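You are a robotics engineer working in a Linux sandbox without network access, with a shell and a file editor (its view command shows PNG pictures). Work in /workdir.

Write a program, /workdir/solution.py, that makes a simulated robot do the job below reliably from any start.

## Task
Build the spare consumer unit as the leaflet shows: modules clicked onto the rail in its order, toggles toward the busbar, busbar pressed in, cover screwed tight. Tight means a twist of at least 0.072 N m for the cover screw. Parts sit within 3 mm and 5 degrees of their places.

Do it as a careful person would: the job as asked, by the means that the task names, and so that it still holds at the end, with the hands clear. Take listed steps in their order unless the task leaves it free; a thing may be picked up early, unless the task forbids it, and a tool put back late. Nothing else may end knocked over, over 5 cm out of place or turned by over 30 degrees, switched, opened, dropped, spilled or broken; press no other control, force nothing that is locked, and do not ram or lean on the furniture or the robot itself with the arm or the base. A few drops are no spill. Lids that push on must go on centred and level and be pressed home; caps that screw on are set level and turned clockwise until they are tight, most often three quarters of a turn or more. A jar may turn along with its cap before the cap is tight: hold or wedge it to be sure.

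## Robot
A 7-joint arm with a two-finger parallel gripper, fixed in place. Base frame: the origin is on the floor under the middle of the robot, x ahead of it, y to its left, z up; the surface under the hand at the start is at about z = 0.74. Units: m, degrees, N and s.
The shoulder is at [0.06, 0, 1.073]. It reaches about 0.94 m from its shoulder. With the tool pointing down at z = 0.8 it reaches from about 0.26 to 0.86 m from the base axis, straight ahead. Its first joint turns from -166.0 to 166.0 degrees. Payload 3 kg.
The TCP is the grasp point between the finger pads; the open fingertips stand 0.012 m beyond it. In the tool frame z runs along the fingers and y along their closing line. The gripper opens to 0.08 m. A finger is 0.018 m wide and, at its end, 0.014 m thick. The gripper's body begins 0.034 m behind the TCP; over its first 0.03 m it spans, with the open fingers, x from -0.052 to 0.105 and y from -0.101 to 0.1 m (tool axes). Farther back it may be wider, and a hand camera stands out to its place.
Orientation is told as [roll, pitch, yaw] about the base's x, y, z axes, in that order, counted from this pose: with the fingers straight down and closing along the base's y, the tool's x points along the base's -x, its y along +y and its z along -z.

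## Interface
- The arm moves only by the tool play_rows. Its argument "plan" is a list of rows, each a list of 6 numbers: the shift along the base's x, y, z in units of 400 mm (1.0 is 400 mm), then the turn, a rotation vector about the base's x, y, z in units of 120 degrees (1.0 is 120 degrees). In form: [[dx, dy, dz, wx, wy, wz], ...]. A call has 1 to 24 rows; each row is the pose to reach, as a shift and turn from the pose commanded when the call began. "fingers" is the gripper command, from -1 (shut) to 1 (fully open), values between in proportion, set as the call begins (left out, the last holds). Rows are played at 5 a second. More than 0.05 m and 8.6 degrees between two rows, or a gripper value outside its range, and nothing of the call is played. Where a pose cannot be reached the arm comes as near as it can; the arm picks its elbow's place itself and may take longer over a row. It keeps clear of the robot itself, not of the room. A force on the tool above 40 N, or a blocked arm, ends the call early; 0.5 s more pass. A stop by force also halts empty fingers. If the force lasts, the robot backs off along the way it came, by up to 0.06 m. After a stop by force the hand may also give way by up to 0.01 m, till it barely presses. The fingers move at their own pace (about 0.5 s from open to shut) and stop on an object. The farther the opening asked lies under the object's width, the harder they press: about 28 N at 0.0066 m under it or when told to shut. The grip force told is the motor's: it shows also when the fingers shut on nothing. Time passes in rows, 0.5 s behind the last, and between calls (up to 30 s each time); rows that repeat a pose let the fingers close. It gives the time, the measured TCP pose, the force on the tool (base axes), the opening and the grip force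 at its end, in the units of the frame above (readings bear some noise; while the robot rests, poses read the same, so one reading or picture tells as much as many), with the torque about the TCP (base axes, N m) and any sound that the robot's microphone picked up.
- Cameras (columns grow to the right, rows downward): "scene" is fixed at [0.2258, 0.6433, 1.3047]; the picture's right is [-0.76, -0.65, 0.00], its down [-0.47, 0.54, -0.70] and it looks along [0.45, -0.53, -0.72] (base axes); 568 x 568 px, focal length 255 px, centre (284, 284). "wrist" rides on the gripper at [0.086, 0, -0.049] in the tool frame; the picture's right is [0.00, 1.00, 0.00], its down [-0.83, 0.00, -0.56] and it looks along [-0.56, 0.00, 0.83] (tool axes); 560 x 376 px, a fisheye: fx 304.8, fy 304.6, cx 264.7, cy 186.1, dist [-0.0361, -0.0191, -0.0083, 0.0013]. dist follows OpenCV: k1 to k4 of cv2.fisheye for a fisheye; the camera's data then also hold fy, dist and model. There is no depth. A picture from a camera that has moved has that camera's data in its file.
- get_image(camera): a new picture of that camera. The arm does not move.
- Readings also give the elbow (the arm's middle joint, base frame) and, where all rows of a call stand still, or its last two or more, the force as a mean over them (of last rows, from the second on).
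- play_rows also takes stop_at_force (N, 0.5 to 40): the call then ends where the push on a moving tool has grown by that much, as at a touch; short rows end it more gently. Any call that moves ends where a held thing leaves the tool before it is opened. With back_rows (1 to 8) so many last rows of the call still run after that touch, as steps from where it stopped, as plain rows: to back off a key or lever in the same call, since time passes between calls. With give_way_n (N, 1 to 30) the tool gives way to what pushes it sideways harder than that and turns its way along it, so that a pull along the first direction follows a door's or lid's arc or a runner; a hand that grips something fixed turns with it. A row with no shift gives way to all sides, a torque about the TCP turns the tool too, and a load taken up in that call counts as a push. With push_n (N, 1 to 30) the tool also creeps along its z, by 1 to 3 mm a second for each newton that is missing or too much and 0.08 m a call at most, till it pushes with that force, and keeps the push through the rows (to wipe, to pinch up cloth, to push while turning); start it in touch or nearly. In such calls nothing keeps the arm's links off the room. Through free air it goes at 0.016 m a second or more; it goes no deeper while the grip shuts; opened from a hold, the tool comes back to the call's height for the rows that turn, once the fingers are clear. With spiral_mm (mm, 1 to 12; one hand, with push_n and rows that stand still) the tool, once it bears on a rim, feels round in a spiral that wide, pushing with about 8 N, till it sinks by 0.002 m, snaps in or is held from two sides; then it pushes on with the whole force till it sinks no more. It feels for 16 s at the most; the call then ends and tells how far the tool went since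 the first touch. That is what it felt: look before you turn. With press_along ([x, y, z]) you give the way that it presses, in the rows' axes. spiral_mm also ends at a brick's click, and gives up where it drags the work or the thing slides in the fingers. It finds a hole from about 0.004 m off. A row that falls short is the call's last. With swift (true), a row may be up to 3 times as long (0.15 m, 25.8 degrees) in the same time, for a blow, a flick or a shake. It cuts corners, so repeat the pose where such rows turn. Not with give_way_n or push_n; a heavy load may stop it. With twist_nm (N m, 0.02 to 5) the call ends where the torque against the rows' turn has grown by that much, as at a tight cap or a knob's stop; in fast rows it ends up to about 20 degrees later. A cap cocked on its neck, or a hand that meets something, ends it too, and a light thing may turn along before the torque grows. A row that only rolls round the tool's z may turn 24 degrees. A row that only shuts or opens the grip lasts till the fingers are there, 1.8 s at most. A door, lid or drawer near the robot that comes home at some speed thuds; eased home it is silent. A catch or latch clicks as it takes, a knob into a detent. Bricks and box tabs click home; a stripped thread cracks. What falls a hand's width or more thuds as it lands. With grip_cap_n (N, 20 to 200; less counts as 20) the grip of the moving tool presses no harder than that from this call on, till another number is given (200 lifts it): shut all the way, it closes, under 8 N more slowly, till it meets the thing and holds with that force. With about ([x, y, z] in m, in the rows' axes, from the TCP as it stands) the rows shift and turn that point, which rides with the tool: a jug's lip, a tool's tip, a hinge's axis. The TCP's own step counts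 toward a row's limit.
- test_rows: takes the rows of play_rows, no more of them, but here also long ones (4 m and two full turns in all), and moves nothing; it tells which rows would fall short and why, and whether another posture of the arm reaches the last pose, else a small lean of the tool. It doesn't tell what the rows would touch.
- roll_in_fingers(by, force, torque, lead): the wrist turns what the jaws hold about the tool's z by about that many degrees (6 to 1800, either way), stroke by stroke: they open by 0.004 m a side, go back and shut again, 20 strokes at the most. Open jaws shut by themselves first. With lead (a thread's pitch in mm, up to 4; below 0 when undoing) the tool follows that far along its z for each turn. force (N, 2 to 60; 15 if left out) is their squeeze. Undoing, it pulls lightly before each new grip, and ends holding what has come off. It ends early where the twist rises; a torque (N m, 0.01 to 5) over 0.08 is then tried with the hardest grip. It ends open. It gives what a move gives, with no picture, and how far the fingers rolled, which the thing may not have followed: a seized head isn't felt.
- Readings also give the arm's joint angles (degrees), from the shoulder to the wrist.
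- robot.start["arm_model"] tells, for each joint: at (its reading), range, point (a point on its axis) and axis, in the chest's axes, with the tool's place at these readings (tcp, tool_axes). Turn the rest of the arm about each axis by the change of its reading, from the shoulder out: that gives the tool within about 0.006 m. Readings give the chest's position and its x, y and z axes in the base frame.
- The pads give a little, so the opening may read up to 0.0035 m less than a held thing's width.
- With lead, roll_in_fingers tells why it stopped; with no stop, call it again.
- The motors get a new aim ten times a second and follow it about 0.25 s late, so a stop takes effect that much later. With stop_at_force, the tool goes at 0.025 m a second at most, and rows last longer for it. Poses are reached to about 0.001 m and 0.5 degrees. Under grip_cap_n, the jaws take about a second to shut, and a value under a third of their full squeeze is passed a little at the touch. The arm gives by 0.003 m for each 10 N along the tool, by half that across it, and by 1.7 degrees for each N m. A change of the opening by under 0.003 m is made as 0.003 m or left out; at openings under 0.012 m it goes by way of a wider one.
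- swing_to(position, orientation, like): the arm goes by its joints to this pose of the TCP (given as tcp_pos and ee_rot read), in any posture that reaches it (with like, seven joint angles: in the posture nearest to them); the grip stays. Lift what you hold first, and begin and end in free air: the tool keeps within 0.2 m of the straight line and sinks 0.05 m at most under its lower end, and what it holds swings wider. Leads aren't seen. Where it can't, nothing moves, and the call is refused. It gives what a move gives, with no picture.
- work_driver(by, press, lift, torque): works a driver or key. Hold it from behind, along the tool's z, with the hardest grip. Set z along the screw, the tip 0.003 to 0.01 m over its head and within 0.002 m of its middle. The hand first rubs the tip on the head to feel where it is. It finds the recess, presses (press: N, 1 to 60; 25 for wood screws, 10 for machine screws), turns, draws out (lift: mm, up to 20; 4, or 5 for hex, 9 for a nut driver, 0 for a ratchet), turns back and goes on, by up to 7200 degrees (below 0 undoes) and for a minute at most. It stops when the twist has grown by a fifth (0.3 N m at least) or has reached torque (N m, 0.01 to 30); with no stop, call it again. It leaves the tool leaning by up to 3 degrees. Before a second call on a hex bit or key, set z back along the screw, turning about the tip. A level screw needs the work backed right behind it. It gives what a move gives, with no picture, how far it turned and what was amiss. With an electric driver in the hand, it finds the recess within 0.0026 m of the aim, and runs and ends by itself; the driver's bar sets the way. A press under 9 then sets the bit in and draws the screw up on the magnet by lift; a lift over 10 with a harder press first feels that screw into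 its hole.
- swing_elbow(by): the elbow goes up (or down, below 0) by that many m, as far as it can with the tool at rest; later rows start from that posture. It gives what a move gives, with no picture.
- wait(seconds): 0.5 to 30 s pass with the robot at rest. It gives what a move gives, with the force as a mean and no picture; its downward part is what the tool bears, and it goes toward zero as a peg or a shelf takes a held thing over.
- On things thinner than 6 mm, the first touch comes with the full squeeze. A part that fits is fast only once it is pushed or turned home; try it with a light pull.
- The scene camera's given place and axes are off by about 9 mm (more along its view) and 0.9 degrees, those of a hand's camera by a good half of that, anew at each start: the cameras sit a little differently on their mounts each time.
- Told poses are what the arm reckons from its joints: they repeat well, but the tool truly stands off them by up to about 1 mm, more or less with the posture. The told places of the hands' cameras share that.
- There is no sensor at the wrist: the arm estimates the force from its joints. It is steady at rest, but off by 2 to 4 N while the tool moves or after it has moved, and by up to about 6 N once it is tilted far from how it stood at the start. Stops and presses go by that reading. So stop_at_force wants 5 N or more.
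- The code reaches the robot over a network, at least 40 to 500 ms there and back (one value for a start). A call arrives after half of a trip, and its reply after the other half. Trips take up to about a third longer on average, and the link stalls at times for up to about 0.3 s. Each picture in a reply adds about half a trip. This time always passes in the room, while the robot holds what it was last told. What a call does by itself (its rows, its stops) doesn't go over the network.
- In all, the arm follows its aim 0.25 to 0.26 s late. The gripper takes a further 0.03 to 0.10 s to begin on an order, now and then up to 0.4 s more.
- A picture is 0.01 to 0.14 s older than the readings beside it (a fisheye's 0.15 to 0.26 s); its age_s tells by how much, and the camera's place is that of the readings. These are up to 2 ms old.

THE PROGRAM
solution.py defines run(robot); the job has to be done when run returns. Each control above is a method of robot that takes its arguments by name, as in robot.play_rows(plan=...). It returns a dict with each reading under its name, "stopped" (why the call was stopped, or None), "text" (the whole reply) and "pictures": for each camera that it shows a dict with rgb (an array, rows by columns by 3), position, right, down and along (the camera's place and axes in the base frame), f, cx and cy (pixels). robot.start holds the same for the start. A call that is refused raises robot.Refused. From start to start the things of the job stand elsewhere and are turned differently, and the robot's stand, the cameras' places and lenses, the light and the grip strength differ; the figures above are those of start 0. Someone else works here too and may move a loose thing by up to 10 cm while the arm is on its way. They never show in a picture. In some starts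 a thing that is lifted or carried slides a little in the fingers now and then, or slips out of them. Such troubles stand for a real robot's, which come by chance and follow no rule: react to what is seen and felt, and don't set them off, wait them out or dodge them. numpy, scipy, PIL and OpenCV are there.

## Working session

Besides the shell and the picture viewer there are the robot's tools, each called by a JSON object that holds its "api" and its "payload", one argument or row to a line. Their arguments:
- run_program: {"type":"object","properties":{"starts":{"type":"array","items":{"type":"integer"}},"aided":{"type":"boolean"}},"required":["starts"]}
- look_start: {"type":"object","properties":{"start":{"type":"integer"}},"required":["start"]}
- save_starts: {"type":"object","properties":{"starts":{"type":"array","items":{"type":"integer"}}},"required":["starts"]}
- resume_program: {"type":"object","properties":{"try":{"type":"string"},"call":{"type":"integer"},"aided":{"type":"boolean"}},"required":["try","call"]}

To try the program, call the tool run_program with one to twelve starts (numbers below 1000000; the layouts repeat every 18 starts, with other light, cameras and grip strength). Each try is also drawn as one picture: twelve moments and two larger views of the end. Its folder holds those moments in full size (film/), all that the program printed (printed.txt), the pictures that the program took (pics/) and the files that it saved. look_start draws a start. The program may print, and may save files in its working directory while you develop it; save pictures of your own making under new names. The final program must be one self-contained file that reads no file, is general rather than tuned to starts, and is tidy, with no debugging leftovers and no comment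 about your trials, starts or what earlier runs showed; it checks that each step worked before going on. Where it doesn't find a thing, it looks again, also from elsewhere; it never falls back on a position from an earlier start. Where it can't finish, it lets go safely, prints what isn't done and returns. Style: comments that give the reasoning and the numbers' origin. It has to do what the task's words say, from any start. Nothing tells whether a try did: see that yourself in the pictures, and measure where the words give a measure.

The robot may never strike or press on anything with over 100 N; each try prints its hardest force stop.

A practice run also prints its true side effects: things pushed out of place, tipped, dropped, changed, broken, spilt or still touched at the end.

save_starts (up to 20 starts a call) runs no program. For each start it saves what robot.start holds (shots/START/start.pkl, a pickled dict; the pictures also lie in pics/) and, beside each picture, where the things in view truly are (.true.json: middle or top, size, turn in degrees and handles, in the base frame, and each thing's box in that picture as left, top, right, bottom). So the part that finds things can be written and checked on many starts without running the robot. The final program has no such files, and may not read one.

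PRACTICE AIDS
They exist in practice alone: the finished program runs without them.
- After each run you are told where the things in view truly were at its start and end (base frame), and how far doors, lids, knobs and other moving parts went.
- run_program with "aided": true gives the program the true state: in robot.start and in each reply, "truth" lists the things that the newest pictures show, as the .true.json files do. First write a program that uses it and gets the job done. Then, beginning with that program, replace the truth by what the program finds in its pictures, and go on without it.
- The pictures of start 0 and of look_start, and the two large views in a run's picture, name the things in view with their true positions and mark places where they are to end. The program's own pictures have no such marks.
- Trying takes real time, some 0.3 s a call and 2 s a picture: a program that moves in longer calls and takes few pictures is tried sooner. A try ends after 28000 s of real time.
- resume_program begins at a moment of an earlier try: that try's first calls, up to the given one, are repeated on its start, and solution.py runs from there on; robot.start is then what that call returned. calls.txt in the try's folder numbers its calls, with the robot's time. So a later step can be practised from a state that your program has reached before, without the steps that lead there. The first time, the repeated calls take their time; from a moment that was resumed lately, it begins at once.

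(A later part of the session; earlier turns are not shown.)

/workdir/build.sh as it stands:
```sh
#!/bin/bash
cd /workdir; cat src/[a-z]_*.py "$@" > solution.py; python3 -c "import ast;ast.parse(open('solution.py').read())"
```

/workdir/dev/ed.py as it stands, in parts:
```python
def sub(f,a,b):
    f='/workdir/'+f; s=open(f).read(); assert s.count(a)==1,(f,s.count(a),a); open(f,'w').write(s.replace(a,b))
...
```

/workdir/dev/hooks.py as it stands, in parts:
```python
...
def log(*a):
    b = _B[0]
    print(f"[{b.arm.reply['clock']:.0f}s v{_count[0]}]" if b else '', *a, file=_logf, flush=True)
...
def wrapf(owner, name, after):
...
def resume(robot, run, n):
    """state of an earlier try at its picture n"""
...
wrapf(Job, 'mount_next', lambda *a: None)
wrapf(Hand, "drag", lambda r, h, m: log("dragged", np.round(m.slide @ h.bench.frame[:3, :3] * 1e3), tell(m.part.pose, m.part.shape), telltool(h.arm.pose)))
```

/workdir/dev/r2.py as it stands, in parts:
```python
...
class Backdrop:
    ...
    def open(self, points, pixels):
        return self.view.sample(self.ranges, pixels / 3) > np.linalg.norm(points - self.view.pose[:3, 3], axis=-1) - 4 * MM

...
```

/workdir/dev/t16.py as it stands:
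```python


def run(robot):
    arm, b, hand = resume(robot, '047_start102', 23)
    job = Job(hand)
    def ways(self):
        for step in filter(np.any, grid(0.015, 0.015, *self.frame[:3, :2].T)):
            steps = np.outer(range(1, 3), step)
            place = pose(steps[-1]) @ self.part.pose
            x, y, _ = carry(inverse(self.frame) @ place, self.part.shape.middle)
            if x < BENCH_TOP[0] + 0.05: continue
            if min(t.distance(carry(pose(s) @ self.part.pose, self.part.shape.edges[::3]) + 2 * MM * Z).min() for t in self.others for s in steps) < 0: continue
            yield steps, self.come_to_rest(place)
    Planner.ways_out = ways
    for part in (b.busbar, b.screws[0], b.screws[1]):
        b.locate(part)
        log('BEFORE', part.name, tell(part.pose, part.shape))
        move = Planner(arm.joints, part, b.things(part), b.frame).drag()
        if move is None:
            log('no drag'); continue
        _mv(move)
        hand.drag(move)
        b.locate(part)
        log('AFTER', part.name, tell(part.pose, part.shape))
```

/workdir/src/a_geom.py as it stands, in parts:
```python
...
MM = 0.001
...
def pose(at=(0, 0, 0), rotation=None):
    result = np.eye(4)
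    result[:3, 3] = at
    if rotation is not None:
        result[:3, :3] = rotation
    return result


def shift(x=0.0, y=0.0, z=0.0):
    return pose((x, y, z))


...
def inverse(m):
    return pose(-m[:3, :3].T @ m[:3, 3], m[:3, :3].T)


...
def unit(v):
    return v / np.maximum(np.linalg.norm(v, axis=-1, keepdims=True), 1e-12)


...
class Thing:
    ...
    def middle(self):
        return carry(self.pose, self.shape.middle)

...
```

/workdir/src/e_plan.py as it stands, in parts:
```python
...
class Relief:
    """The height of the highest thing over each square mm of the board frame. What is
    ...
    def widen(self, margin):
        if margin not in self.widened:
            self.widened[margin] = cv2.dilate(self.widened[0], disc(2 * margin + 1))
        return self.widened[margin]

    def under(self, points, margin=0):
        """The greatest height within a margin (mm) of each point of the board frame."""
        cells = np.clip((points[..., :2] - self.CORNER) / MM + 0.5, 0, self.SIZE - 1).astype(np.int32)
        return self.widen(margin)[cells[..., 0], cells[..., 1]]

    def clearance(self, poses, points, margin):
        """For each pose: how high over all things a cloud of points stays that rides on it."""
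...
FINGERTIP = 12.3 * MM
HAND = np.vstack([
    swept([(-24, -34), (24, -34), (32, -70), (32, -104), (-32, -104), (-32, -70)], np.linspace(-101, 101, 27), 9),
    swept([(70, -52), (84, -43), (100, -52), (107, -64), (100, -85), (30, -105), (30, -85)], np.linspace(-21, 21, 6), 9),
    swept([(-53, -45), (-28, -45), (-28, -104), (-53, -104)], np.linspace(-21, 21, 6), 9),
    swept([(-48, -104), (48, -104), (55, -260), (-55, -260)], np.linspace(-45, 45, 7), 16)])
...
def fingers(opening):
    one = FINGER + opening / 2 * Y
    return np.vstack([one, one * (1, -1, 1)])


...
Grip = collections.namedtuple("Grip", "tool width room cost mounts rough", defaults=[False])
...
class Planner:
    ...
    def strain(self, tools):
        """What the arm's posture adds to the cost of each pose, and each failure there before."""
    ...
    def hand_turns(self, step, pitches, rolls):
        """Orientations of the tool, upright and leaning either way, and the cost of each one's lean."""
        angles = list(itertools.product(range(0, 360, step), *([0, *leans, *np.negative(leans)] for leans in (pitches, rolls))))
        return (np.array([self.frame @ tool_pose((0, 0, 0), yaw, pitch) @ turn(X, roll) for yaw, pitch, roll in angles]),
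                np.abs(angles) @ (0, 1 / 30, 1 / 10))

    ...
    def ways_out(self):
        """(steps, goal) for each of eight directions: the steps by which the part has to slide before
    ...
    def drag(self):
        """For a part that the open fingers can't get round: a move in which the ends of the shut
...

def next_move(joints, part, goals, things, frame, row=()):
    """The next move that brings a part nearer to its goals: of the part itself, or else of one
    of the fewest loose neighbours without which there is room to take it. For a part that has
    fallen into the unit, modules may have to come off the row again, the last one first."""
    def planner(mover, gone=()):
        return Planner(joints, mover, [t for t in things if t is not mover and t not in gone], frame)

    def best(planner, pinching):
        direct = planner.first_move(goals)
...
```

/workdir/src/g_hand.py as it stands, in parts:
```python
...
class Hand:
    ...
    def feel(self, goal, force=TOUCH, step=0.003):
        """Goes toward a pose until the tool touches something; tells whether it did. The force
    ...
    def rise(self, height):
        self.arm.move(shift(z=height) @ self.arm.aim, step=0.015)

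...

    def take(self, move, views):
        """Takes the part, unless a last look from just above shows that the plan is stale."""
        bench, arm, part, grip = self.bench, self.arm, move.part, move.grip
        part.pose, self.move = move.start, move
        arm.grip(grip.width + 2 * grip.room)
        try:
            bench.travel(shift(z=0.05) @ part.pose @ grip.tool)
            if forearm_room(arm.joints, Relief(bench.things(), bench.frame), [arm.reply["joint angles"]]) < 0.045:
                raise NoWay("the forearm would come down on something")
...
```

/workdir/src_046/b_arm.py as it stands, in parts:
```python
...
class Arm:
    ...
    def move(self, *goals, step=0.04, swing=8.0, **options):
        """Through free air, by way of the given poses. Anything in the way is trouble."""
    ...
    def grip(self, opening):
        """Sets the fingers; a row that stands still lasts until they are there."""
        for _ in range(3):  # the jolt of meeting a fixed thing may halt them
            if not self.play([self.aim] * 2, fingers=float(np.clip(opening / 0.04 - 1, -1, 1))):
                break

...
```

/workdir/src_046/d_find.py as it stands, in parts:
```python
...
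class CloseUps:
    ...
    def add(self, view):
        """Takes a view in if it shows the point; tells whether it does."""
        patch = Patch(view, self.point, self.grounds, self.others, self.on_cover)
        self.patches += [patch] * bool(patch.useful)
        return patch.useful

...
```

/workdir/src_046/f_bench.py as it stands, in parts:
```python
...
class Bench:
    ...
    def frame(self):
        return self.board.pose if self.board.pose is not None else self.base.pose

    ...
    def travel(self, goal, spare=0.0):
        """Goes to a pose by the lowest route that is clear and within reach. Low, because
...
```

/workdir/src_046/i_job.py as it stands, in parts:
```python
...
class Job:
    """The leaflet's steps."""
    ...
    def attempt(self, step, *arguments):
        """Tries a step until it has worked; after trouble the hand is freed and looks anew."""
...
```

```bash
cd /workdir && diff /tmp/e_plan_shove.py src/e_plan.py | cut -c1-200; diff /tmp/g_hand_shove.py src/g_hand.py; cat dev/st4.py dev/st5.py
```

```text
32a33,34
>         if len(local) > 500:  # in parts, to spare memory
>             return np.concatenate([self.clearance(part, points, margin) for part in np.array_split(poses, len(local) // 250)])
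64a67,71
> def between_pads(opening):
>     """Where nothing but the part may stand, lest it be gripped too: from 3 mm inside the fingers' ends."""
>     return np.array([(x, y, FINGERTIP - 3 * MM) for x in (-4 * MM, 4 * MM) for y in np.arange(-opening / 2, opening / 2, 2 * MM)])
> 
> 
188,189c195,196
< # push: for a shove, which has a grip of no width, how far the fingers go and which way.
< Move = collections.namedtuple("Move", "part start grip goal final cost push", defaults=[None])
---
> # slide: for a move that only drags the part, how far the fingers go and which way.
> Move = collections.namedtuple("Move", "part start grip goal final cost slide", defaults=[None])
217c224
<             tips = fingers(grip.width + 2 * grip.room)
---
>             tips, between = (cloud(grip.width + 2 * grip.room) for cloud in (fingers, between_pads))
219c226
<             for cloud, beside, below, cost in ((tips, 1, 0.2 * MM, np.inf), (HAND, 5, 1.5 * MM, np.inf),
---
>             for cloud, beside, below, cost in ((tips, 1, 0.2 * MM, np.inf), (between, 0, 0, np.inf), (HAND, 5, 1.5 * MM, np.inf),
334c341
<         depths, cells = np.arange(1, 72) * MM, set()
---
>         depths, cells = np.arange(1, 72) * MM, collections.defaultdict(list)
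339,351c346,357
<             cell = (*np.round(middle / (5 * shape.step)), *np.round(np.abs(normal) * 2))
<             if width < min(69, 1.5 * len(solid)) * MM and cell not in cells:
<                 cells.add(cell)
<                 skews = np.degrees(np.arccos(np.minimum(np.abs(turns[:, :3, 1] @ part.pose[:3, :3] @ normal), 1)))
<                 lever = np.linalg.norm(middle - shape.middle) / (25 * MM)
<                 square = skews < 35
<                 centred = pose(carry(part.pose, middle) - self.frame[:3, 3]) @ turns[square]
<                 for (x, z, cost), room in itertools.product(((0, 0, 0), (0, 7, 1), (-8, 7, 2), (8, 7, 2)), (12, 24)):
<                     tools, opening = centred @ shift(x * MM, 0, -z * MM), min(80, 4 * round((width / MM + room) / 4))
<                     lifts = np.maximum(0, 0.6 - relief.clearance(tools, fingers(opening * MM), 1) / MM)
<                     tools[:, 2, 3] += lifts * MM
<                     totals = (costs + skews / 15)[square] + lever + cost + lifts / 3
<                     yield from zip(tools[lifts < 3], itertools.repeat(opening), totals[lifts < 3])
---
>             if width < min(69, 1.5 * len(solid)) * MM:
>                 cells[(*np.round(middle / (5 * shape.step)), *np.round(np.abs(normal) * 2))].append((middle, normal, width))
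>         for middles, normals, widths in (zip(*cell) for cell in cells.values()):
>             middle = np.mean(middles, 0)
>             skews = np.degrees(np.arccos(np.minimum(np.abs(turns[:, :3, 1] @ part.pose[:3, :3] @ normals[0]), 1)))
>             centred = pose(carry(part.pose, middle) - self.frame[:3, 3]) @ turns[skews < 35]
>             odds = (costs + skews / 15)[skews < 35] + np.linalg.norm(middle - shape.middle) / (25 * MM)
>             for (x, z, cost), room in itertools.product(((0, 0, 0), (0, 7, 1), (-7, 7, 2), (7, 7, 2)), (12, 24)):
>                 tools, opening = centred @ shift(x * MM, 0, -z * MM), min(80, 4 * round((max(widths) / MM + room) / 4))
>                 lifts = np.maximum(0, 0.6 - relief.clearance(tools, fingers(opening * MM), 1) / MM)
>                 tools[:, 2, 3] += lifts * MM
>                 yield from zip(tools[lifts < 3], itertools.repeat(opening), (odds + cost + lifts / 3)[lifts < 3])
361a368,370
>         for opening in set(openings):
>             live = np.flatnonzero(openings == opening)
>             costs[live[self.relief.clearance(tools[live], between_pads(opening * MM), 0) < 0]] = np.inf
366,367c375
<                 for some in np.array_split(live, 1 + len(live) // 500):
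<                     costs[some] += np.where(relief.clearance(tools[some], HAND if body else cloud, beside) > below, 0, cost)
---
>                 costs[live] += np.where(relief.clearance(tools[live], HAND if body else cloud, beside) > below, 0, cost)
404,412c412,422
<         """(way, distance, goal): how far along each of the board's axes, which its walls and steps
<         follow, the part would have to slide before there is a good grip for it."""
<         part, clearance = self.part, functools.partial(self.relief.clearance, points=self.part.shape.edges, margin=0)
<         least = min(0, clearance(part.pose)[0]) - 3 * MM  # it may lie partly under the cover's edge
<         for way in np.vstack([self.frame[:3, :2].T, -self.frame[:3, :2].T]):
<             for distance in np.arange(0.02, 0.19, 0.02):
<                 place = pose(way * distance) @ part.pose
<                 x, y, _ = carry(inverse(self.frame) @ place, part.shape.middle)
<                 if clearance(place)[0] < least or x < BENCH_TOP[0] + 0.03 or abs(y) > BENCH_TOP[3] - 0.05:
---
>         """(steps, goal) for each of eight directions: the steps by which the part has to slide before
>         there is a good grip for it. After the first step, a fair pinch will do."""
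>         there = copy.copy(self)
>         there.part, shape, start = copy.copy(self.part), self.part.shape, self.part.pose
>         for step in filter(np.any, grid(0.015, 0.015, *self.frame[:3, :2].T)):
>             for count in range(1, 12):
>                 place = pose(step * count) @ start
>                 x, y, _ = carry(inverse(self.frame) @ place, shape.middle)
>                 passed = np.vstack([carry(place, shape.edges[::3]) - step * back + 2 * MM * Z for back in np.arange(0, 0.9, 0.1)])
>                 if x < BENCH_TOP[0] + 0.03 or abs(y) > BENCH_TOP[3] - 0.05 \
>                         or min(thing.distance(passed).min() for thing in self.others) < -MM:
414,416c424,428
<                 goal = self.come_to_rest(place)
<                 if goal[2, 3] < place[2, 3] + 0.01 and self.costs(part.spun(goal)[::3]).min() < 4:
<                     yield way, distance, goal
---
>                 there.part.pose = goal = self.come_to_rest(place)
>                 if there.part.middle[2] < self.part.middle[2] + 0.008 and (  # else it is partly under an edge
>                         self.costs(there.part.spun(goal)[::3]).min() < 4
>                         or count == 1 and (pinch := there.pinch()) and pinch.cost < 12):
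>                     yield np.outer(range(1, count + 1), step), goal
419,445c431,454
<     def shove(self):
<         """For a part that the open fingers can't get round: a push with the shut ones, their ends
<         3 mm under its middle or as low as the ground allows. Or None."""
<         part, relief, tips, moves = self.part, self.relief, fingers(0), []
<         alone, ends = Relief([part], self.frame), tips[tips[:, 2] > -7 * MM][::2]
<         length = part.pose[:3, np.argmax(part.shape.high - part.shape.low)]
<         for way, distance, goal in self.ways_out():
<             run = np.array([pose(way * s) for s in np.arange(-part.shape.radius - 0.035, distance, 0.004)])
<             for tool, cost in zip(*self.hand_turns(30, (12, 20, 28, 36), ())):
<                 for aside in (0, -6, 6, -12, 12, -20, 20):
<                     at = part.middle + aside * MM * np.cross(Z, way) - FINGERTIP * tool[:3, 2] * (1, 1, 0)
<                     path = run @ pose(at - ((tips @ tool[2, :3]).min() + 3 * MM) * Z, tool[:3, :3])
<                     first = np.argmax(alone.clearance(path, ends, 2) < 0) - 1
<                     path = path[max(first, 0):first + 3 + round(distance / 0.004)]
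<                     path = shift(z=max(0, 0.8 * MM - relief.clearance(path, tips, 1).min())) @ path
<                     if first >= 0 and alone.clearance(path[:5], ends, 0).min() < -2 * MM \
<                             and relief.clearance(path[::-4], HAND, 3).min() > 2 * MM:
<                         # Pushed end on or off its middle, a part tends to turn aside.
<                         moves.append(Move(part, part.pose, Grip(inverse(part.pose) @ path[0], 0, 0, 0, False), goal, False,
<                                           5 + cost + abs(aside) / 10 + abs(way @ length) + 10 * distance,
<                                           path[-1, :3, 3] - path[0, :3, 3]))
<         if not moves:
<             return None
<         starts = np.array([move.start @ move.grip.tool for move in moves])
<         costs = self.strain(starts) + self.strain(np.array([pose(move.push) for move in moves]) @ starts) \
<             + [move.cost for move in moves]
<         return moves[costs.argmin()] if np.isfinite(costs.min()) else None
---
>     def drag(self):
>         """For a part that the open fingers can't get round: a move in which the ends of the shut
>         ones press on its top and slide it along. Or None."""
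>         part, tips, options = self.part, fingers(0), []
>         turns, leans = self.hand_turns(30, (10, 18, 26, 34, 42), (8,))
>         length = part.pose[:3, :3] @ (part.shape.high - part.shape.low)
>         offsets = np.vstack([grid(0.005, 0.005, *self.frame[:3, :2].T) + share * length for share in (0, -0.15, 0.15, -0.3, 0.3)])
>         tools = np.vstack([pose(part.middle + at - self.frame[:3, 3]) @ turns @ shift(z=-FINGERTIP) for at in offsets])
>         tools[:, 2, 3] -= Relief([part], self.frame).clearance(tools, tips[tips[:, 2] > 0.009], 0)
>         costs = np.add.outer(np.linalg.norm(offsets, axis=1) / (15 * MM), leans).ravel()
> 
>         def clear(live, moved):
>             for cloud in (tips, HAND):
>                 live = live[self.relief.clearance(pose(moved) @ tools[live], cloud, 2) > 3 * MM]
>             return live
> 
>         starts = clear(np.argsort(costs), np.zeros(3))[:1000]
>         for steps, goal in self.ways_out() if len(starts) else ():
>             live = functools.reduce(clear, steps, starts)
>             if len(live):
>                 totals = costs[live] + self.strain(tools[live]) + self.strain(pose(steps[-1]) @ tools[live])
>                 grip = Grip(inverse(part.pose) @ tools[live[totals.argmin()]], 0, 0, 0, False)
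>                 options.append(Move(part, part.pose, grip, goal, False, 5 + totals.min() + 20 * np.linalg.norm(steps[-1]), steps[-1]))
>         return min((move for move in options if np.isfinite(move.cost)), key=lambda move: move.cost, default=None)
462c471,474
<         return pinch if pinch and pinch.cost < to_beat else move or pinching and planner.shove()
---
>         if pinch and pinch.cost < to_beat:
>             move, to_beat = pinch, pinch.cost
>         drag = pinching and to_beat > 12 and planner.drag()
>         return drag if drag and drag.cost + 5 < to_beat else move
465c477
<     move = part.shape is BUSBAR and part.pose[2, 2] < -0.97 and planner(part).shove()
---
>     move = part.shape is BUSBAR and part.pose[2, 2] < -0.97 and planner(part).drag()
83,84c83,84
<             elif move.push is not None:
<                 self.shove(move)
---
>             elif move.slide is not None:
>                 self.drag(move)
96,99c96,99
<     def shove(self, move):
<         """Pushes a part along with the shut fingers. That is noted like a failure, so that
<         it is done another way if it has to be done again."""
<         part, start = move.part, move.start @ move.grip.tool
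---
>     def drag(self, move):
>         """Slides a part under the shut fingers, which press on it with about 6 N. That is noted
>         like a failure, so that it is done another way if it has to be done again."""
>         arm, part, start = self.arm, move.part, move.start @ move.grip.tool
101,109c101,107
<         self.arm.grip(0)
<         self.bench.travel(shift(z=0.05) @ start)
<         if self.feel(start, step=0.005):
<             if self.arm.pose[2, 3] > start[2, 3] + 3 * MM:
<                 raise Trouble(f"the fingers met something on their way to the {part.name}")
<             self.rise(MM)
<         if not self.feel(pose(move.push) @ self.arm.aim, step=0.005):
<             part.pose = move.goal
<         self.arm.move(pose(-4 * MM * unit(move.push)) @ self.arm.aim)
---
>         arm.grip(0)
>         self.bench.travel(shift(z=0.03) @ start)
>         if self.feel(shift(z=-0.006) @ start, step=0.003) and arm.pose[2, 3] < start[2, 3] + 4 * MM:
>             arm.play([shift(z=-0.002) @ arm.pose] * 2)
>             if not arm.play(arm.line(arm.aim, pose(move.slide) @ arm.aim, 0.004), stop_at_force=15):
>                 part.pose = move.goal
>         arm.aim = arm.pose
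"""plans for saved drops: st4.py kind [indices]"""
from fall import *
kind=sys.argv[1]; drops=pickle.load(open(f'/workdir/data/drops_{kind}.pkl','rb'))
idx=eval(sys.argv[2]) if len(sys.argv)>2 else range(len(drops)); t0=time.time(); tally=collections.Counter()
for i in idx:
    run,n,k,p=drops[i]; b,v=loadstate(run,n); b.held=None; part=(b.loose+b.screws)[k]; part.pose=unrolled(p) if part.shape.round else p; F=inverse(b.frame); t=time.time()
    row=[m for m in b.modules if m.mounted and b.in_base(part) and not b.busbar.mounted]
    anchor=b.frame if part is b.driver else b.base.pose
    if (F@p)[2,3]<-.05: what='floor'
    else:
        try:
            m=next_move(b.arm.joints,part,part.spun(anchor@part.place),b.things(),b.frame,row)
            what='drag' if m.grip.width==0 else 'pinch' if m.grip.rough else 'ok'
            if m.part is not part: what=('row ' if m.part.mounted else 'other ')+what
        except Trouble: what='NONE'
    tally[what]+=1
    if what not in('ok','pinch') or len(sys.argv)>3: print(i,what,run[4:],part.name,tell(part,b.frame),len(row),round(time.time()-t),m.part.name if what.startswith('oth') else '',flush=True)
print(dict(tally),round(time.time()-t0))
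from fall import *
kind=sys.argv[1]; drops=pickle.load(open(f'/workdir/data/drops_{kind}.pkl','rb'))
for i in eval(sys.argv[2]):
    run,n,k,p=drops[i]; b,v=loadstate(run,n); b.held=None; part=(b.loose+b.screws)[k]; part.pose=unrolled(p) if part.shape.round else p
    gone=b.modules if kind=='busbar' else []
    pl=Planner(b.arm.joints,part,b.things(part,*gone),b.frame)
    print(i,run,tell(part,b.frame),'base',tell(b.base,b.frame)); t=time.time()
    print(' regular',pl.costs(part.spun(part.pose)).min(), 'first', tellmove(pl.first_move(part.spun(b.base.pose@part.place),pl.free_places()+pl.ladders()),b.frame,part.shape))
    m=pl.pinch(); print(' pinch',m and m.cost,round(time.time()-t,1))
    m=pl.drag(); print(' drag',m and (round(m.cost,1),np.round(m.slide@b.frame[:3,:3],3),tellmove(m,b.frame,part.shape)),round(time.time()-t,1))
    for mod in b.modules[::-1][:3] if gone else ():
        mv=Planner(b.arm.joints,mod,b.things(mod),b.frame); print('  ',mod.name,mv.costs([mod.pose]).min())
```

```bash
cd /workdir && rm -rf src_048 && cp -r src src_048 && PYTHONPATH=dev python3 - <<'EOF'
from ed import *
s=open('src/e_plan.py').read()
a=s.index('    def drag(self):'); b=s.index('def next_move(')
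s=s[:a]+'''    def shoves(self, steps, goal):
        """Moves in which the shut fingers come down behind the part and push it by the steps, with
        their ends 3 mm under its middle or as low as the ground allows."""
        part, tips, way = self.part, fingers(0), unit(steps[0])
        alone, ends = Relief([part], self.frame), tips[tips[:, 2] > -7 * MM][::2]
        turns, leans = self.hand_turns(30, (10, 18, 26, 34, 42), ())
        asides = np.array([0, -4, 4, -8, 8, -13, 13, -20, 20]) * MM
        tools = np.vstack([pose(part.middle + aside * np.cross(Z, way) - self.frame[:3, 3]) @ turns @ shift(z=-FINGERTIP)
                           for aside in asides])
        tools[:, 2, 3] = part.middle[2] - 3 * MM - (tools[:, 2, :3] @ tips.T).min(1)
        for _ in np.arange(0, part.shape.radius + 0.035, 0.003):
            tools[alone.clearance(tools, ends, 2) < 0, :3, 3] -= 0.003 * way
        push = steps[-1] + 0.004 * way
        path = [pose(push * share) for share in np.linspace(0, 1, 2 * len(steps) + 1)]
        tools[:, 2, 3] += np.maximum(0, 0.8 * MM - np.min([self.relief.clearance(m @ tools, tips, 1.5) for m in path], 0))
        live = np.flatnonzero((alone.clearance(tools, np.vstack([tips, HAND]), 1) > 0)
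                              & (alone.clearance(pose(0.008 * way) @ tools, ends, 0) < -2 * MM))
        for moved in path[::2]:
            live = live[self.relief.clearance(moved @ tools[live], HAND, 3) > 2 * MM]
        if len(live):
            # Pushed end on or off its middle, a part tends to turn aside.
            end_on = abs(way @ part.pose[:3, np.argmax(part.shape.high - part.shape.low)])
            costs = np.add.outer(np.abs(asides) / (10 * MM), leans).ravel()[live] + end_on + 20 * np.linalg.norm(push)
            for tool, cost in zip(tools[live], costs + self.strain(tools[live]) + self.strain(path[-1] @ tools[live])):
                yield Move(part, part.pose, Grip(inverse(part.pose) @ tool, 0, 0, 0, False), goal, False, 5 + cost, push)

    def shove(self):
        """For a part that the open fingers can't get round: the best push to where they can. Or None."""
        moves = [move for way in self.ways_out() for move in self.shoves(*way) if np.isfinite(move.cost)]
        return min(moves, key=lambda move: move.cost, default=None)


'''+s[b:]
open('src/e_plan.py','w').write(s)
sub('src/e_plan.py','''# slide: for a move that only drags the part, how far the fingers go and which way.
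Move = collections.namedtuple("Move", "part start grip goal final cost slide", defaults=[None])''','''# push: for a move that only shoves the part, how far the fingers go and which way.
Move = collections.namedtuple("Move", "part start grip goal final cost push", defaults=[None])''')
sub('src/e_plan.py','''        drag = pinching and to_beat > 12 and planner.drag()
        return drag if drag and drag.cost + 5 < to_beat else move''','''        shove = pinching and to_beat > 12 and planner.shove()
        return shove if shove and shove.cost + 5 < to_beat else move''')
sub('src/e_plan.py','planner(part).drag()','planner(part).shove()')
sub('src/e_plan.py','return self.widen(margin)[cells','return self.widen(margin)[cells')
sub('src/e_plan.py','self.relief.clearance(m @ tools, tips, 1.5)','self.relief.clearance(m @ tools, tips, 1)')
s=open('src/g_hand.py').read()
a=s.index('    def drag(self, move):'); b=s.index('    def take(self, move, views):')
s=s[:a]+'''    def shove(self, move):
        """Pushes a part along with the shut fingers. That is noted like a failure, so that
        it is done another way if it has to be done again."""
        arm, part, start = self.arm, move.part, move.start @ move.grip.tool
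        part.failures.append(start)
        arm.grip(0)
        self.bench.travel(shift(z=0.04) @ start)
        if self.feel(start):
            self.rise(MM)
        if arm.pose[2, 3] < start[2, 3] + 3 * MM:  # else the fingers have come down on something
            if not self.feel(pose(move.push) @ arm.aim):
                part.pose = move.goal
            arm.move(pose(-3 * MM * unit(move.push)) @ arm.aim)
        self.rise(0.05)

'''+s[b:]
open('src/g_hand.py','w').write(s)
sub('src/g_hand.py','''            elif move.slide is not None:
                self.drag(move)''','''            elif move.push is not None:
                self.shove(move)''')
sub('dev/hooks.py','wrapf(Hand, "drag", lambda r, h, m: log("dragged", np.round(m.slide','wrapf(Hand, "shove", lambda r, h, m: log("shoved", np.round(m.push')
sub('dev/st5.py',"m=pl.drag(); print(' drag',m and (round(m.cost,1),np.round(m.slide","m=pl.shove(); print(' shove',m and (round(m.cost,1),np.round(m.push")
sub('dev/st4.py',"'drag' if","'shove' if")
EOF
sed -i 's/Planner(arm.joints, part, b.things(part), b.frame).drag()/Planner(arm.joints, part, b.things(part), b.frame).shove()/; s/hand.drag(move)/hand.shove(move)/; s/(b.busbar, b.screws\[0\], b.screws\[1\])/(b.busbar, b.screws[0], b.busbar, b.screws[0], b.modules[3])/' dev/t16.py
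cat o; export OMP_NUM_THREADS=1; ./build.sh; (timeout 280 ./o st4.py screw > /tmp/st4_screw.txt 2>&1 &) ; timeout 280 ./o st4.py busbar "[i for i in range(30) if i not in (9,10)]" 2>&1 | tail -20; cat /tmp/st4_screw.txt
```

```text
#!/bin/bash
cd /workdir/dev; PYTHONPATH=/workdir/dev:$PYTHONPATH python3 "$@"
0 NONE start102 busbar (-57.9,8.1,8.1) up[1.0, 0.0, 0.0] yaw89 9 46 
1 NONE start110 busbar (-58.9,11.2,8.1) up[1.0, -0.0, 0.0] yaw89 9 47 
3 row ok start96 busbar (-55.5,-1.9,8.1) up[-1.0, 0.0, 0.0] yaw92 9 43 
5 row ok start105 busbar (-56.7,7.4,8.1) up[-1.0, -0.0, 0.0] yaw88 9 81 
7 shove start79 busbar (-104.3,28.9,4.2) up[-1.0, -0.0, 0.0] yaw80 0 9 
17 other ok start79 cover screw (-137.2,-280.4,3.6) up[0.0, 0.99, 0.14] yaw101 0 5 screwdriver
22 shove start94 cover screw (-151.0,-262.9,5.9) up[0.0, 0.98, -0.19] yaw136 0 11 
28 shove start86 cover screw (-51.2,139.0,3.6) up[-0.0, 0.99, 0.14] yaw25 0 11 
33 NONE start96 cover screw (-86.9,-59.9,3.6) up[0.0, 0.99, 0.14] yaw123 0 20 
56 shove start73 cover screw (-87.3,111.8,3.6) up[0.0, 0.99, 0.14] yaw26 0 11 
57 shove start79 cover screw (-83.6,-132.7,3.6) up[0.0, 0.99, 0.14] yaw96 0 13 
73 shove start96 cover screw (23.2,-138.6,3.6) up[-0.0, 0.99, 0.14] yaw79 0 12 
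78 shove start86 cover screw (-32.5,139.5,3.6) up[-0.0, 0.99, 0.14] yaw-86 0 9 
```

```bash
cd /workdir && pkill -f st4.py; ./build.sh dev/hooks.py dev/t16.py && echo ok
```

```text
ok
```

{"api": "resume_program", "payload": {
  "try": "047_start102",
  "call": 70
}}

```text
start 102: the program ran to its end; ended at 443 s after 189 calls; force stops 0; side effects: none; picture: runs/050_start102/film.png
truly, at the start (base frame, m): front cover middle [0.658, -0.038, 0.778], turned -90.0 degrees; main switch middle [0.663, 0.51, 0.79], turned -90.0 degrees; safety switch middle [0.663, 0.58, 0.79], turned -90.0 degrees; forty amp breaker middle [0.533, 0.545, 0.79], turned -90.0 degrees; thirty-two amp breaker middle [0.663, 0.44, 0.79], turned -90.0 degrees; sixteen amp breaker middle [0.533, 0.635, 0.79], turned -90.0 degrees; sixteen amp breaker middle [0.533, 0.445, 0.79], turned -90.0 degrees; six amp breaker middle [0.533, 0.495, 0.79], turned -90.0 degrees; six amp breaker middle [0.663, 0.64, 0.79], turned -90.0 degrees; blank module middle [0.533, 0.59, 0.786], turned -90.0 degrees; busbar middle [0.46, 0.289, 0.756], turned -111.0 degrees; cover screw middle [0.488, -0.037, 0.755], turned 160.0 degrees; cross screwdriver middle [0.533, -0.045, 0.767], turned -90.0 degrees; consumer unit board middle [0.598, 0.25, 0.754], turned -90.0 degrees; consumer unit base middle [0.648, 0.25, 0.787], turned -90.0 degrees
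truly, at the end (base frame, m): front cover middle [0.658, -0.038, 0.778], turned -90.0 degrees; main switch middle [0.663, 0.51, 0.79], turned -90.0 degrees; safety switch middle [0.663, 0.58, 0.79], turned -90.0 degrees; forty amp breaker middle [0.533, 0.545, 0.79], turned -90.0 degrees; thirty-two amp breaker middle [0.663, 0.407, 0.78], turned -90.0 degrees; sixteen amp breaker middle [0.533, 0.635, 0.79], turned -90.0 degrees; sixteen amp breaker middle [0.533, 0.445, 0.79], turned -90.0 degrees; six amp breaker middle [0.533, 0.495, 0.79], turned -90.0 degrees; six amp breaker middle [0.663, 0.64, 0.79], turned -90.0 degrees; blank module middle [0.533, 0.59, 0.786], turned -90.0 degrees; busbar middle [0.462, 0.316, 0.756], turned -126.0 degrees; cover screw middle [0.545, 0.224, 0.755], turned 132.0 degrees; consumer unit base middle [0.648, 0.25, 0.787], turned -90.0 degrees; consumer unit board middle [0.598, 0.25, 0.754], turned -90.0 degrees; consumer unit leaflet middle [0.891, 0.177, 0.873], turned -87.0 degrees; cross screwdriver middle [0.533, -0.045, 0.767], turned -90.0 degrees
```

```bash
cd /workdir && grep -v -E "measure|  screw" runs/050_start102/log.txt | cut -c1-230
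```

```text
[117s v1] BEFORE busbar (-187.9,39.1,4.2) up[-1.0, -0.0, -0.0] yaw-110.8
[117s v1] move busbar (-187.9,39.1,4.2) up[-1.0, -0.0, -0.0] yaw-110.8 (-187.9,-38.9,13.5) y30 p0 -> (-187.9,69.1,4.2) up[-1.0, -0.0, 0.0] yaw-110.8 (-187.9,-8.9,13.5) y30 p-0 w0 cost 6.6 
[124s v1]   feel False (-187.5,-39.0,13.7) y30 p-0 F [-0.1  2.3  2.4]
[127s v1]   feel False (-187.2,-4.5,13.4) y30 p-0 F [ 0.8 -0.1  1.5]
[130s v1] shoved [-0. 34. -0.] (-187.9,69.1,4.2) up[-1.0, -0.0, 0.0] yaw-110.8 (-187.0,-8.3,63.3) y30 p-0
[142s v4] gone ['busbar']
[161s v9] find busbar 0.49 (-186.8,50.9,4.2) up[-1.0, 0.0, -0.0] yaw-120.7
[161s v9] tumbled busbar 0.5 (-186.6,50.8,3.7) up[1.0, -0.0, -0.02] yaw59.3
[196s v12] AFTER busbar (-186.6,50.8,3.7) up[1.0, -0.0, -0.02] yaw59.3
[206s v15] BEFORE cover screw (-114.4,35.9,3.7) up[-0.0, 0.99, 0.16] yaw-53.1
[206s v15] move cover screw (-114.4,35.9,3.7) up[-0.0, 0.99, 0.16] yaw-53.1 (-114.4,59.9,13.1) y0 p-0 -> (-114.4,5.9,3.7) up[-0.0, 0.99, 0.16] yaw-53.1 (-114.4,29.9,13.1) y0 p-0 w0 cost 6.3 
[218s v15]   feel False (-114.3,60.3,13.5) y-0 p-0 F [-0.7  1.3  1.9]
[221s v15]   feel False (-114.1,26.2,13.4) y-0 p-0 F [2.5 2.9 1.9]
[223s v15] shoved [  0. -34.   0.] (-114.4,5.9,3.7) up[-0.0, 0.99, 0.16] yaw-53.1 (-114.3,29.1,63.3) y-0 p-0
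[232s v18] AFTER cover screw (-109.9,2.6,3.7) up[-0.0, 0.99, 0.16] yaw-50.2
[246s v21] BEFORE busbar (-186.6,51.1,4.5) up[1.0, -0.0, -0.01] yaw59.2
[246s v21] move busbar (-186.6,51.1,4.5) up[1.0, -0.0, -0.01] yaw59.2 (-186.6,-8.9,13.8) y90 p0 -> (-186.6,81.1,4.2) up[1.0, 0.0, 0.0] yaw59.2 (-186.6,21.0,13.0) y90 p-0 w0 cost 6.5 
[253s v21]   feel False (-187.0,-8.7,14.2) y90 p-0 F [0.1 1.4 3.4]
[256s v21]   feel False (-186.6,25.3,13.7) y90 p-0 F [0.5 0.6 2.3]
[258s v21] shoved [-0. 34. -0.] (-186.6,81.1,4.2) up[1.0, 0.0, 0.0] yaw59.2 (-186.7,22.1,63.8) y90 p-0
[273s v24] gone ['busbar']
[292s v29] find busbar 0.17 (-190.0,67.5,4.2) up[-1.0, 0.0, 0.0] yaw-122.0
[292s v29] tumbled busbar 0.5 (-186.1,65.6,4.1) up[1.0, -0.01, -0.04] yaw53.7
[331s v32] AFTER busbar (-186.1,65.6,4.1) up[1.0, -0.01, -0.04] yaw53.7
[341s v35] BEFORE cover screw (-109.9,2.7,3.7) up[-0.0, 0.99, 0.16] yaw-51.1
[341s v35] move cover screw (-109.9,2.7,3.7) up[-0.0, 0.99, 0.16] yaw-51.1 (-109.9,26.7,13.1) y0 p-0 -> (-109.9,-27.3,3.7) up[-0.0, 0.99, 0.16] yaw-51.1 (-109.9,-3.3,13.1) y0 p-0 w0 cost 6.3 
[352s v35]   feel False (-109.8,26.4,12.5) y0 p0 F [1.1 2.4 2.9]
[355s v35]   feel False (-109.6,-7.0,13.6) y0 p-0 F [0.8 2.6 1.8]
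[358s v35] shoved [  0. -34.   0.] (-109.9,-27.3,3.7) up[-0.0, 0.99, 0.16] yaw-51.1 (-110.2,-4.6,62.7) y0 p-0
[366s v38] AFTER cover screw (-103.4,-25.3,3.7) up[-0.0, 0.99, 0.16] yaw-44.3
[370s v39] BEFORE red breaker (15.0,190.4,37.6) up[0.0, 0.0, 1.0] yaw0.2
[370s v39] move red breaker (15.0,190.4,37.6) up[0.0, 0.0, 1.0] yaw0.2 (15.0,223.4,62.8) y30 p0 -> (15.0,160.4,37.7) up[-0.0, 0.0, 1.0] yaw0.2 (15.0,193.4,62.8) y30 p-0 w0 cost 5.7 
[382s v39]   feel False (15.3,223.4,64.0) y30 p-0 F [1.1 2.  1.3]
[385s v39]   feel False (15.2,189.7,63.1) y30 p-0 F [-0.9  2.5  1.2]
[388s v39] shoved [  0. -34.   0.] (15.0,160.4,37.7) up[-0.0, 0.0, 1.0] yaw0.2 (15.0,192.1,113.3) y30 p-0
[401s v42] gone ['red breaker']
[420s v47] find red breaker 0.71 (15.2,157.8,28.6) up[-0.0, 0.82, 0.58] yaw-0.1
[443s v50] AFTER red breaker (15.2,157.8,28.6) up[-0.0, 0.82, 0.58] yaw-0.1
```

```bash
cd /workdir && cat > dev/t18.py <<'EOF'


def run(robot):
    here = os.getcwd()
    arm, b, hand = resume(robot, *(('047_start98', 120) if here.endswith('98') else ('044_start92', 116)))
    job = Job(hand); arm.heard['snap'] = 9
    b.busbar.failures.append(np.eye(4))
    job.attempt(job.mount_next)
    print('mounted', b.busbar.mounted)
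import os
EOF
./build.sh dev/hooks.py dev/t18.py && echo ok; grep -n "v11[89]\]\|v12[01]\]" runs/047_start98/log.txt | cut -c1-170 | head -20
```

```text
ok
272:[1038s v120]   measure busbar 3 0.61 (-204.5,301.5,-2.3) up[-0.89, 0.01, -0.47] yaw-89.9
273:[1038s v120] next_move TROUBLE there is no way to take the busbar
274:[1038s v120] mount_next TROUBLE there is no way to take the busbar
275:[1042s v120] freed
```

{"api": "resume_program", "payload": {
  "try": "047_start98",
  "call": 676
}}

```text
start 98: the program crashed; ended at 1588 s after 257 calls; force stops 0; side effects: cu busbar on the floor; picture: runs/051_start98/film.png
truly, at the start (base frame, m): front cover middle [0.563, 0.368, 0.778], turned -45.0 degrees; main switch middle [0.164, 0.731, 0.77], turned -19.0 degrees; safety switch middle [0.15, 0.849, 0.77], turned 121.0 degrees; forty amp breaker middle [0.062, 0.692, 0.79], turned -45.0 degrees; thirty-two amp breaker middle [0.229, 0.709, 0.79], turned -45.0 degrees; sixteen amp breaker middle [-0.001, 0.755, 0.79], turned -45.0 degrees; sixteen amp breaker middle [0.133, 0.621, 0.79], turned -45.0 degrees; six amp breaker middle [0.098, 0.656, 0.79], turned -45.0 degrees; six amp breaker middle [0.087, 0.851, 0.79], turned -45.0 degrees; blank module middle [0.031, 0.723, 0.786], turned -45.0 degrees; busbar middle [0.171, 0.451, 0.753], turned 118.0 degrees; consumer unit board middle [0.317, 0.529, 0.754], turned -45.0 degrees; consumer unit base middle [0.352, 0.564, 0.787], turned -45.0 degrees; cross screwdriver middle [0.479, 0.274, 0.767], turned -45.0 degrees
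truly, at the end (base frame, m): front cover middle [0.563, 0.368, 0.778], turned -45.0 degrees; main switch middle [0.41, 0.508, 0.797], turned -45.0 degrees; safety switch middle [0.384, 0.533, 0.797], turned -45.0 degrees; forty amp breaker middle [0.365, 0.552, 0.797], turned -45.0 degrees; thirty-two amp breaker middle [0.352, 0.565, 0.797], turned -45.0 degrees; sixteen amp breaker middle [0.327, 0.59, 0.797], turned -45.0 degrees; sixteen amp breaker middle [0.34, 0.578, 0.797], turned -45.0 degrees; six amp breaker middle [0.301, 0.616, 0.797], turned -46.0 degrees; six amp breaker middle [0.314, 0.603, 0.797], turned -45.0 degrees; blank module middle [0.289, 0.628, 0.793], turned -45.0 degrees; cover screw middle [0.344, 0.38, 0.755], turned -121.0 degrees; cross screwdriver middle [0.48, 0.275, 0.767], turned -45.0 degrees
Traceback (most recent call last):
  File "solution.py", line 2980, in run
    job.attempt(job.mount_next)
    ~~~~~~~~~~~^^^^^^^^^^^^^^^^
  File "solution.py", line 2594, in attempt
    self.recover()
    ~~~~~~~~~~~~^^
  File "solution.py", line 2879, in g
    try: r = f(*a, **k)
             ~^^^^^^^^^
  File "solution.py", line 2608, in recover
    hand.free()
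    ~~~~~~~~~^^
  File "solution.py", line 2879, in g
    try: r = f(*a, **k)
             ~^^^^^^^^^
  File "solution.py", line 2367, in free
    bench.search(lost, last_seen)
    ~~~~~~~~~~~~^^^^^^^^^^^^^^^^^
  File "solution.py", line 2064, in search
    raise Lost(f"the {part.name} is nowhere to be seen")
<run_path>.Lost: the busbar is nowhere to be seen
```

```bash
cd /workdir && grep -v -E "measure|  screw" runs/051_start98/log.txt | cut -c1-230; cat runs/051_start98/printed.txt
```

```text
[1055s v3] move busbar (-204.5,301.8,-2.1) up[-0.89, 0.0, -0.46] yaw-89.9 (-201.1,274.8,10.0) y90 p-0 -> (-150.0,140.0,10.3) up[-0.94, 0.0, -0.33] yaw-119.9 (-159.1,114.1,21.8) y60 p-0 w34 cost 9.1 
[1065s v4]   feel False (-200.6,274.9,15.2) y90 p-0 F [-0.7  0.4  0.4]
[1070s v4]   feel True (-201.0,275.1,8.9) y90 p-0 F [-0.7  0.3  1.6]
[1073s v4]   lowered (-204.5,301.8,-2.7) up[-0.89, 0.0, -0.46] yaw-89.9 (-200.9,275.2,10.1) y90 p-0
[1076s v4] take True w 0.0161
[1079s v4]     ! heard: thud, thud F [-0.57  0.55  0.87] w 0.0 q [104.0, 27.3, -12.0, 119.8, 0.7, 29.9, -35.5]
[1101s v9] find busbar 0.01 (-322.6,190.7,-7.8) up[-1.0, -0.0, 0.0] yaw-0.2
[1101s v9] tumbled busbar 0.01 (-267.0,182.7,17.2) up[-0.24, -0.4, 0.88] yaw-171.4
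[1186s v23]     ! out of reach, approached as far as the arm can: row 1 F [-0.8  0.2 -0.3] w 0.0 q [23.6, 12.1, -10.0, 117.3, 7.3, 64.3, 14.8]
[1189s v24] find busbar 0.0 none
[1211s v29] find busbar 0.01 (-300.1,139.1,-7.8) up[-1.0, 0.0, 0.0] yaw133.4
[1211s v29] tumbled busbar 0.01 (-303.7,152.8,13.9) up[-0.35, -0.39, -0.85] yaw63.6
[1252s v34] find busbar 0.01 (-296.3,298.2,-7.8) up[-1.0, -0.0, 0.0] yaw-178.3
[1252s v34] tumbled busbar 0.01 (-317.8,298.1,-7.8) up[-1.0, -0.0, 0.0] yaw177.8
[1289s v39] find busbar 0.0 none
[1289s v39] tumbled busbar 0.07 (298.9,245.0,42.3) up[0.78, 0.25, 0.57] yaw108.5
[1323s v44] find busbar 0.01 (-218.2,-46.3,207.0) up[0.24, 0.42, -0.88] yaw17.0
[1323s v44] tumbled busbar 0.09 (-130.6,-153.7,69.6) up[-0.6, -0.8, 0.09] yaw103.3
[1351s v45]     test (38.1,358.5,195.9) y-135 p22 would fall short: row 3, 4, 5, 6, 7, 8, 9, 10, 11 (row 3: the arm is stretched; short by 0.012 m and 19.0 degrees; another posture of the arm reaches the last pose) [87.0, 63.0, 19
[1351s v45]     test (38.1,358.5,195.9) y-135 p22 would fall short: row 3, 4, 5, 6, 7, 8, 9, 10, 11 (row 3: the arm is stretched; short by 0.012 m and 19.0 degrees; another posture of the arm reaches the last pose) [87.0, 63.0, 19
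[1351s v45]     test (38.1,358.5,195.9) y-135 p22 would fall short: row 3, 4, 5, 6, 7, 8, 9, 10, 11 (row 3: the arm is stretched; short by 0.012 m and 19.0 degrees; another posture of the arm reaches the last pose) [87.0, 63.0, 19
[1351s v45]     test (38.1,358.5,195.9) y-135 p22 would fall short: row 2, 3, 4, 5, 6, 7, 8, 9, 10, 11 (row 2: the arm is stretched; short by 0.005 m and 6.0 degrees; another posture of the arm reaches the last pose) [87.0, 63.0, 
[1351s v45]     test (38.1,358.5,195.9) y-135 p22 would fall short: row 1, 2, 3, 4, 5, 6, 7, 8, 9, 10, 11 (row 1: the arm is stretched; short by 0.008 m and 0.0 degrees; another posture of the arm reaches the last pose) [87.0, 63.
[1351s v45]     test (38.1,358.5,195.9) y-135 p22 would fall short: row 1, 2, 3, 4, 5, 6, 7, 8, 9, 10, 11, 12 (row 1: the arm is stretched; short by 0.058 m and 0.0 degrees; another posture of the arm reaches the last pose) [87.0,
[1351s v45]     test (38.1,358.5,195.9) y-135 p22 would fall short: row 1, 2, 3, 4, 5, 6, 7, 8, 9, 10, 11, 12, 13 (row 1: the arm is stretched; short by 0.128 m and 0.0 degrees; another posture of the arm reaches the last pose) [8
[1366s v46]     test (-8.0,368.9,167.4) y30 p-10 would fall short: row 4, 5, 6, 7, 8, 9, 10 (row 4: the arm is stretched; short by 0.003 m and 10.0 degrees; another posture of the arm reaches the last pose) [65.0, 60.0, 37.0, 58.0
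[1366s v46]     test (-8.0,368.9,167.4) y30 p-10 would fall short: row 4, 5, 6, 7, 8, 9, 10 (row 4: the arm is stretched; short by 0.003 m and 10.0 degrees; another posture of the arm reaches the last pose) [65.0, 60.0, 37.0, 58.0
[1366s v46]     test (-8.0,368.9,167.4) y30 p-10 would fall short: row 4, 5, 6, 7, 8, 9, 10 (row 4: the arm is stretched; short by 0.002 m and 10.0 degrees; another posture of the arm reaches the last pose) [65.0, 60.0, 37.0, 58.0
[1366s v46]     test (-8.0,368.9,167.4) y30 p-10 would fall short: row 4, 5, 6, 7, 8, 9, 10 (row 4: the arm is stretched; short by 0.002 m and 13.0 degrees; another posture of the arm reaches the last pose) [65.0, 60.0, 37.0, 58.0
[1366s v46]     test (-8.0,368.9,167.4) y30 p-10 would fall short: row 4, 5, 6, 7, 8, 9, 10, 11 (row 4: the arm is stretched; short by 0.004 m and 19.0 degrees; another posture of the arm reaches the last pose) [65.0, 60.0, 37.0, 
[1366s v46]     test (-8.0,368.9,167.4) y30 p-10 would fall short: row 3, 4, 5, 6, 7, 8, 9, 10, 11 (row 3: the arm is stretched; short by 0.002 m and 10.0 degrees; another posture of the arm reaches the last pose) [65.0, 60.0, 37.
[1366s v46]     test (-8.0,368.9,167.4) y30 p-10 would fall short: row 2, 3, 4, 5, 6, 7, 8, 9, 10, 11, 12 (row 2: the arm is stretched; short by 0.004 m and 14.0 degrees; another posture of the arm reaches the last pose) [65.0, 60
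[1385s v49] find busbar 0.0 none
[1385s v49] tumbled busbar 0.01 (51.8,578.9,9.0) up[-0.77, 0.02, 0.64] yaw-1.5
[1428s v54] find busbar 0.0 none
[1428s v54] tumbled busbar 0.04 (-64.5,-141.3,93.8) up[0.37, 0.88, -0.3] yaw-142.9
[1466s v59] find busbar 0.0 none
[1466s v59] tumbled busbar 0.05 (-126.8,-261.2,37.9) up[0.13, -0.36, -0.93] yaw6.0
[1508s v64] find busbar 0.0 none
[1508s v64] tumbled busbar 0.01 (-78.7,-198.2,95.3) up[-0.31, -0.8, 0.51] yaw71.4
[1547s v69] find busbar 0.0 none
[1547s v69] tumbled busbar 0.04 (-135.9,-313.9,72.6) up[0.28, 0.84, -0.46] yaw17.2
[1587s v74] find busbar 0.0 none
[1587s v74] tumbled busbar 0.01 (137.5,-561.6,52.8) up[0.52, 0.01, 0.85] yaw-90.0
Traceback (most recent call last):
  File "solution.py", line 2980, in run
    job.attempt(job.mount_next)
    ~~~~~~~~~~~^^^^^^^^^^^^^^^^
  File "solution.py", line 2594, in attempt
    self.recover()
    ~~~~~~~~~~~~^^
  File "solution.py", line 2879, in g
    try: r = f(*a, **k)
             ~^^^^^^^^^
  File "solution.py", line 2608, in recover
    hand.free()
    ~~~~~~~~~^^
  File "solution.py", line 2879, in g
    try: r = f(*a, **k)
             ~^^^^^^^^^
  File "solution.py", line 2367, in free
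    bench.search(lost, last_seen)
    ~~~~~~~~~~~~^^^^^^^^^^^^^^^^^
  File "solution.py", line 2064, in search
    raise Lost(f"the {part.name} is nowhere to be seen")
<run_path>.Lost: the busbar is nowhere to be seen
```

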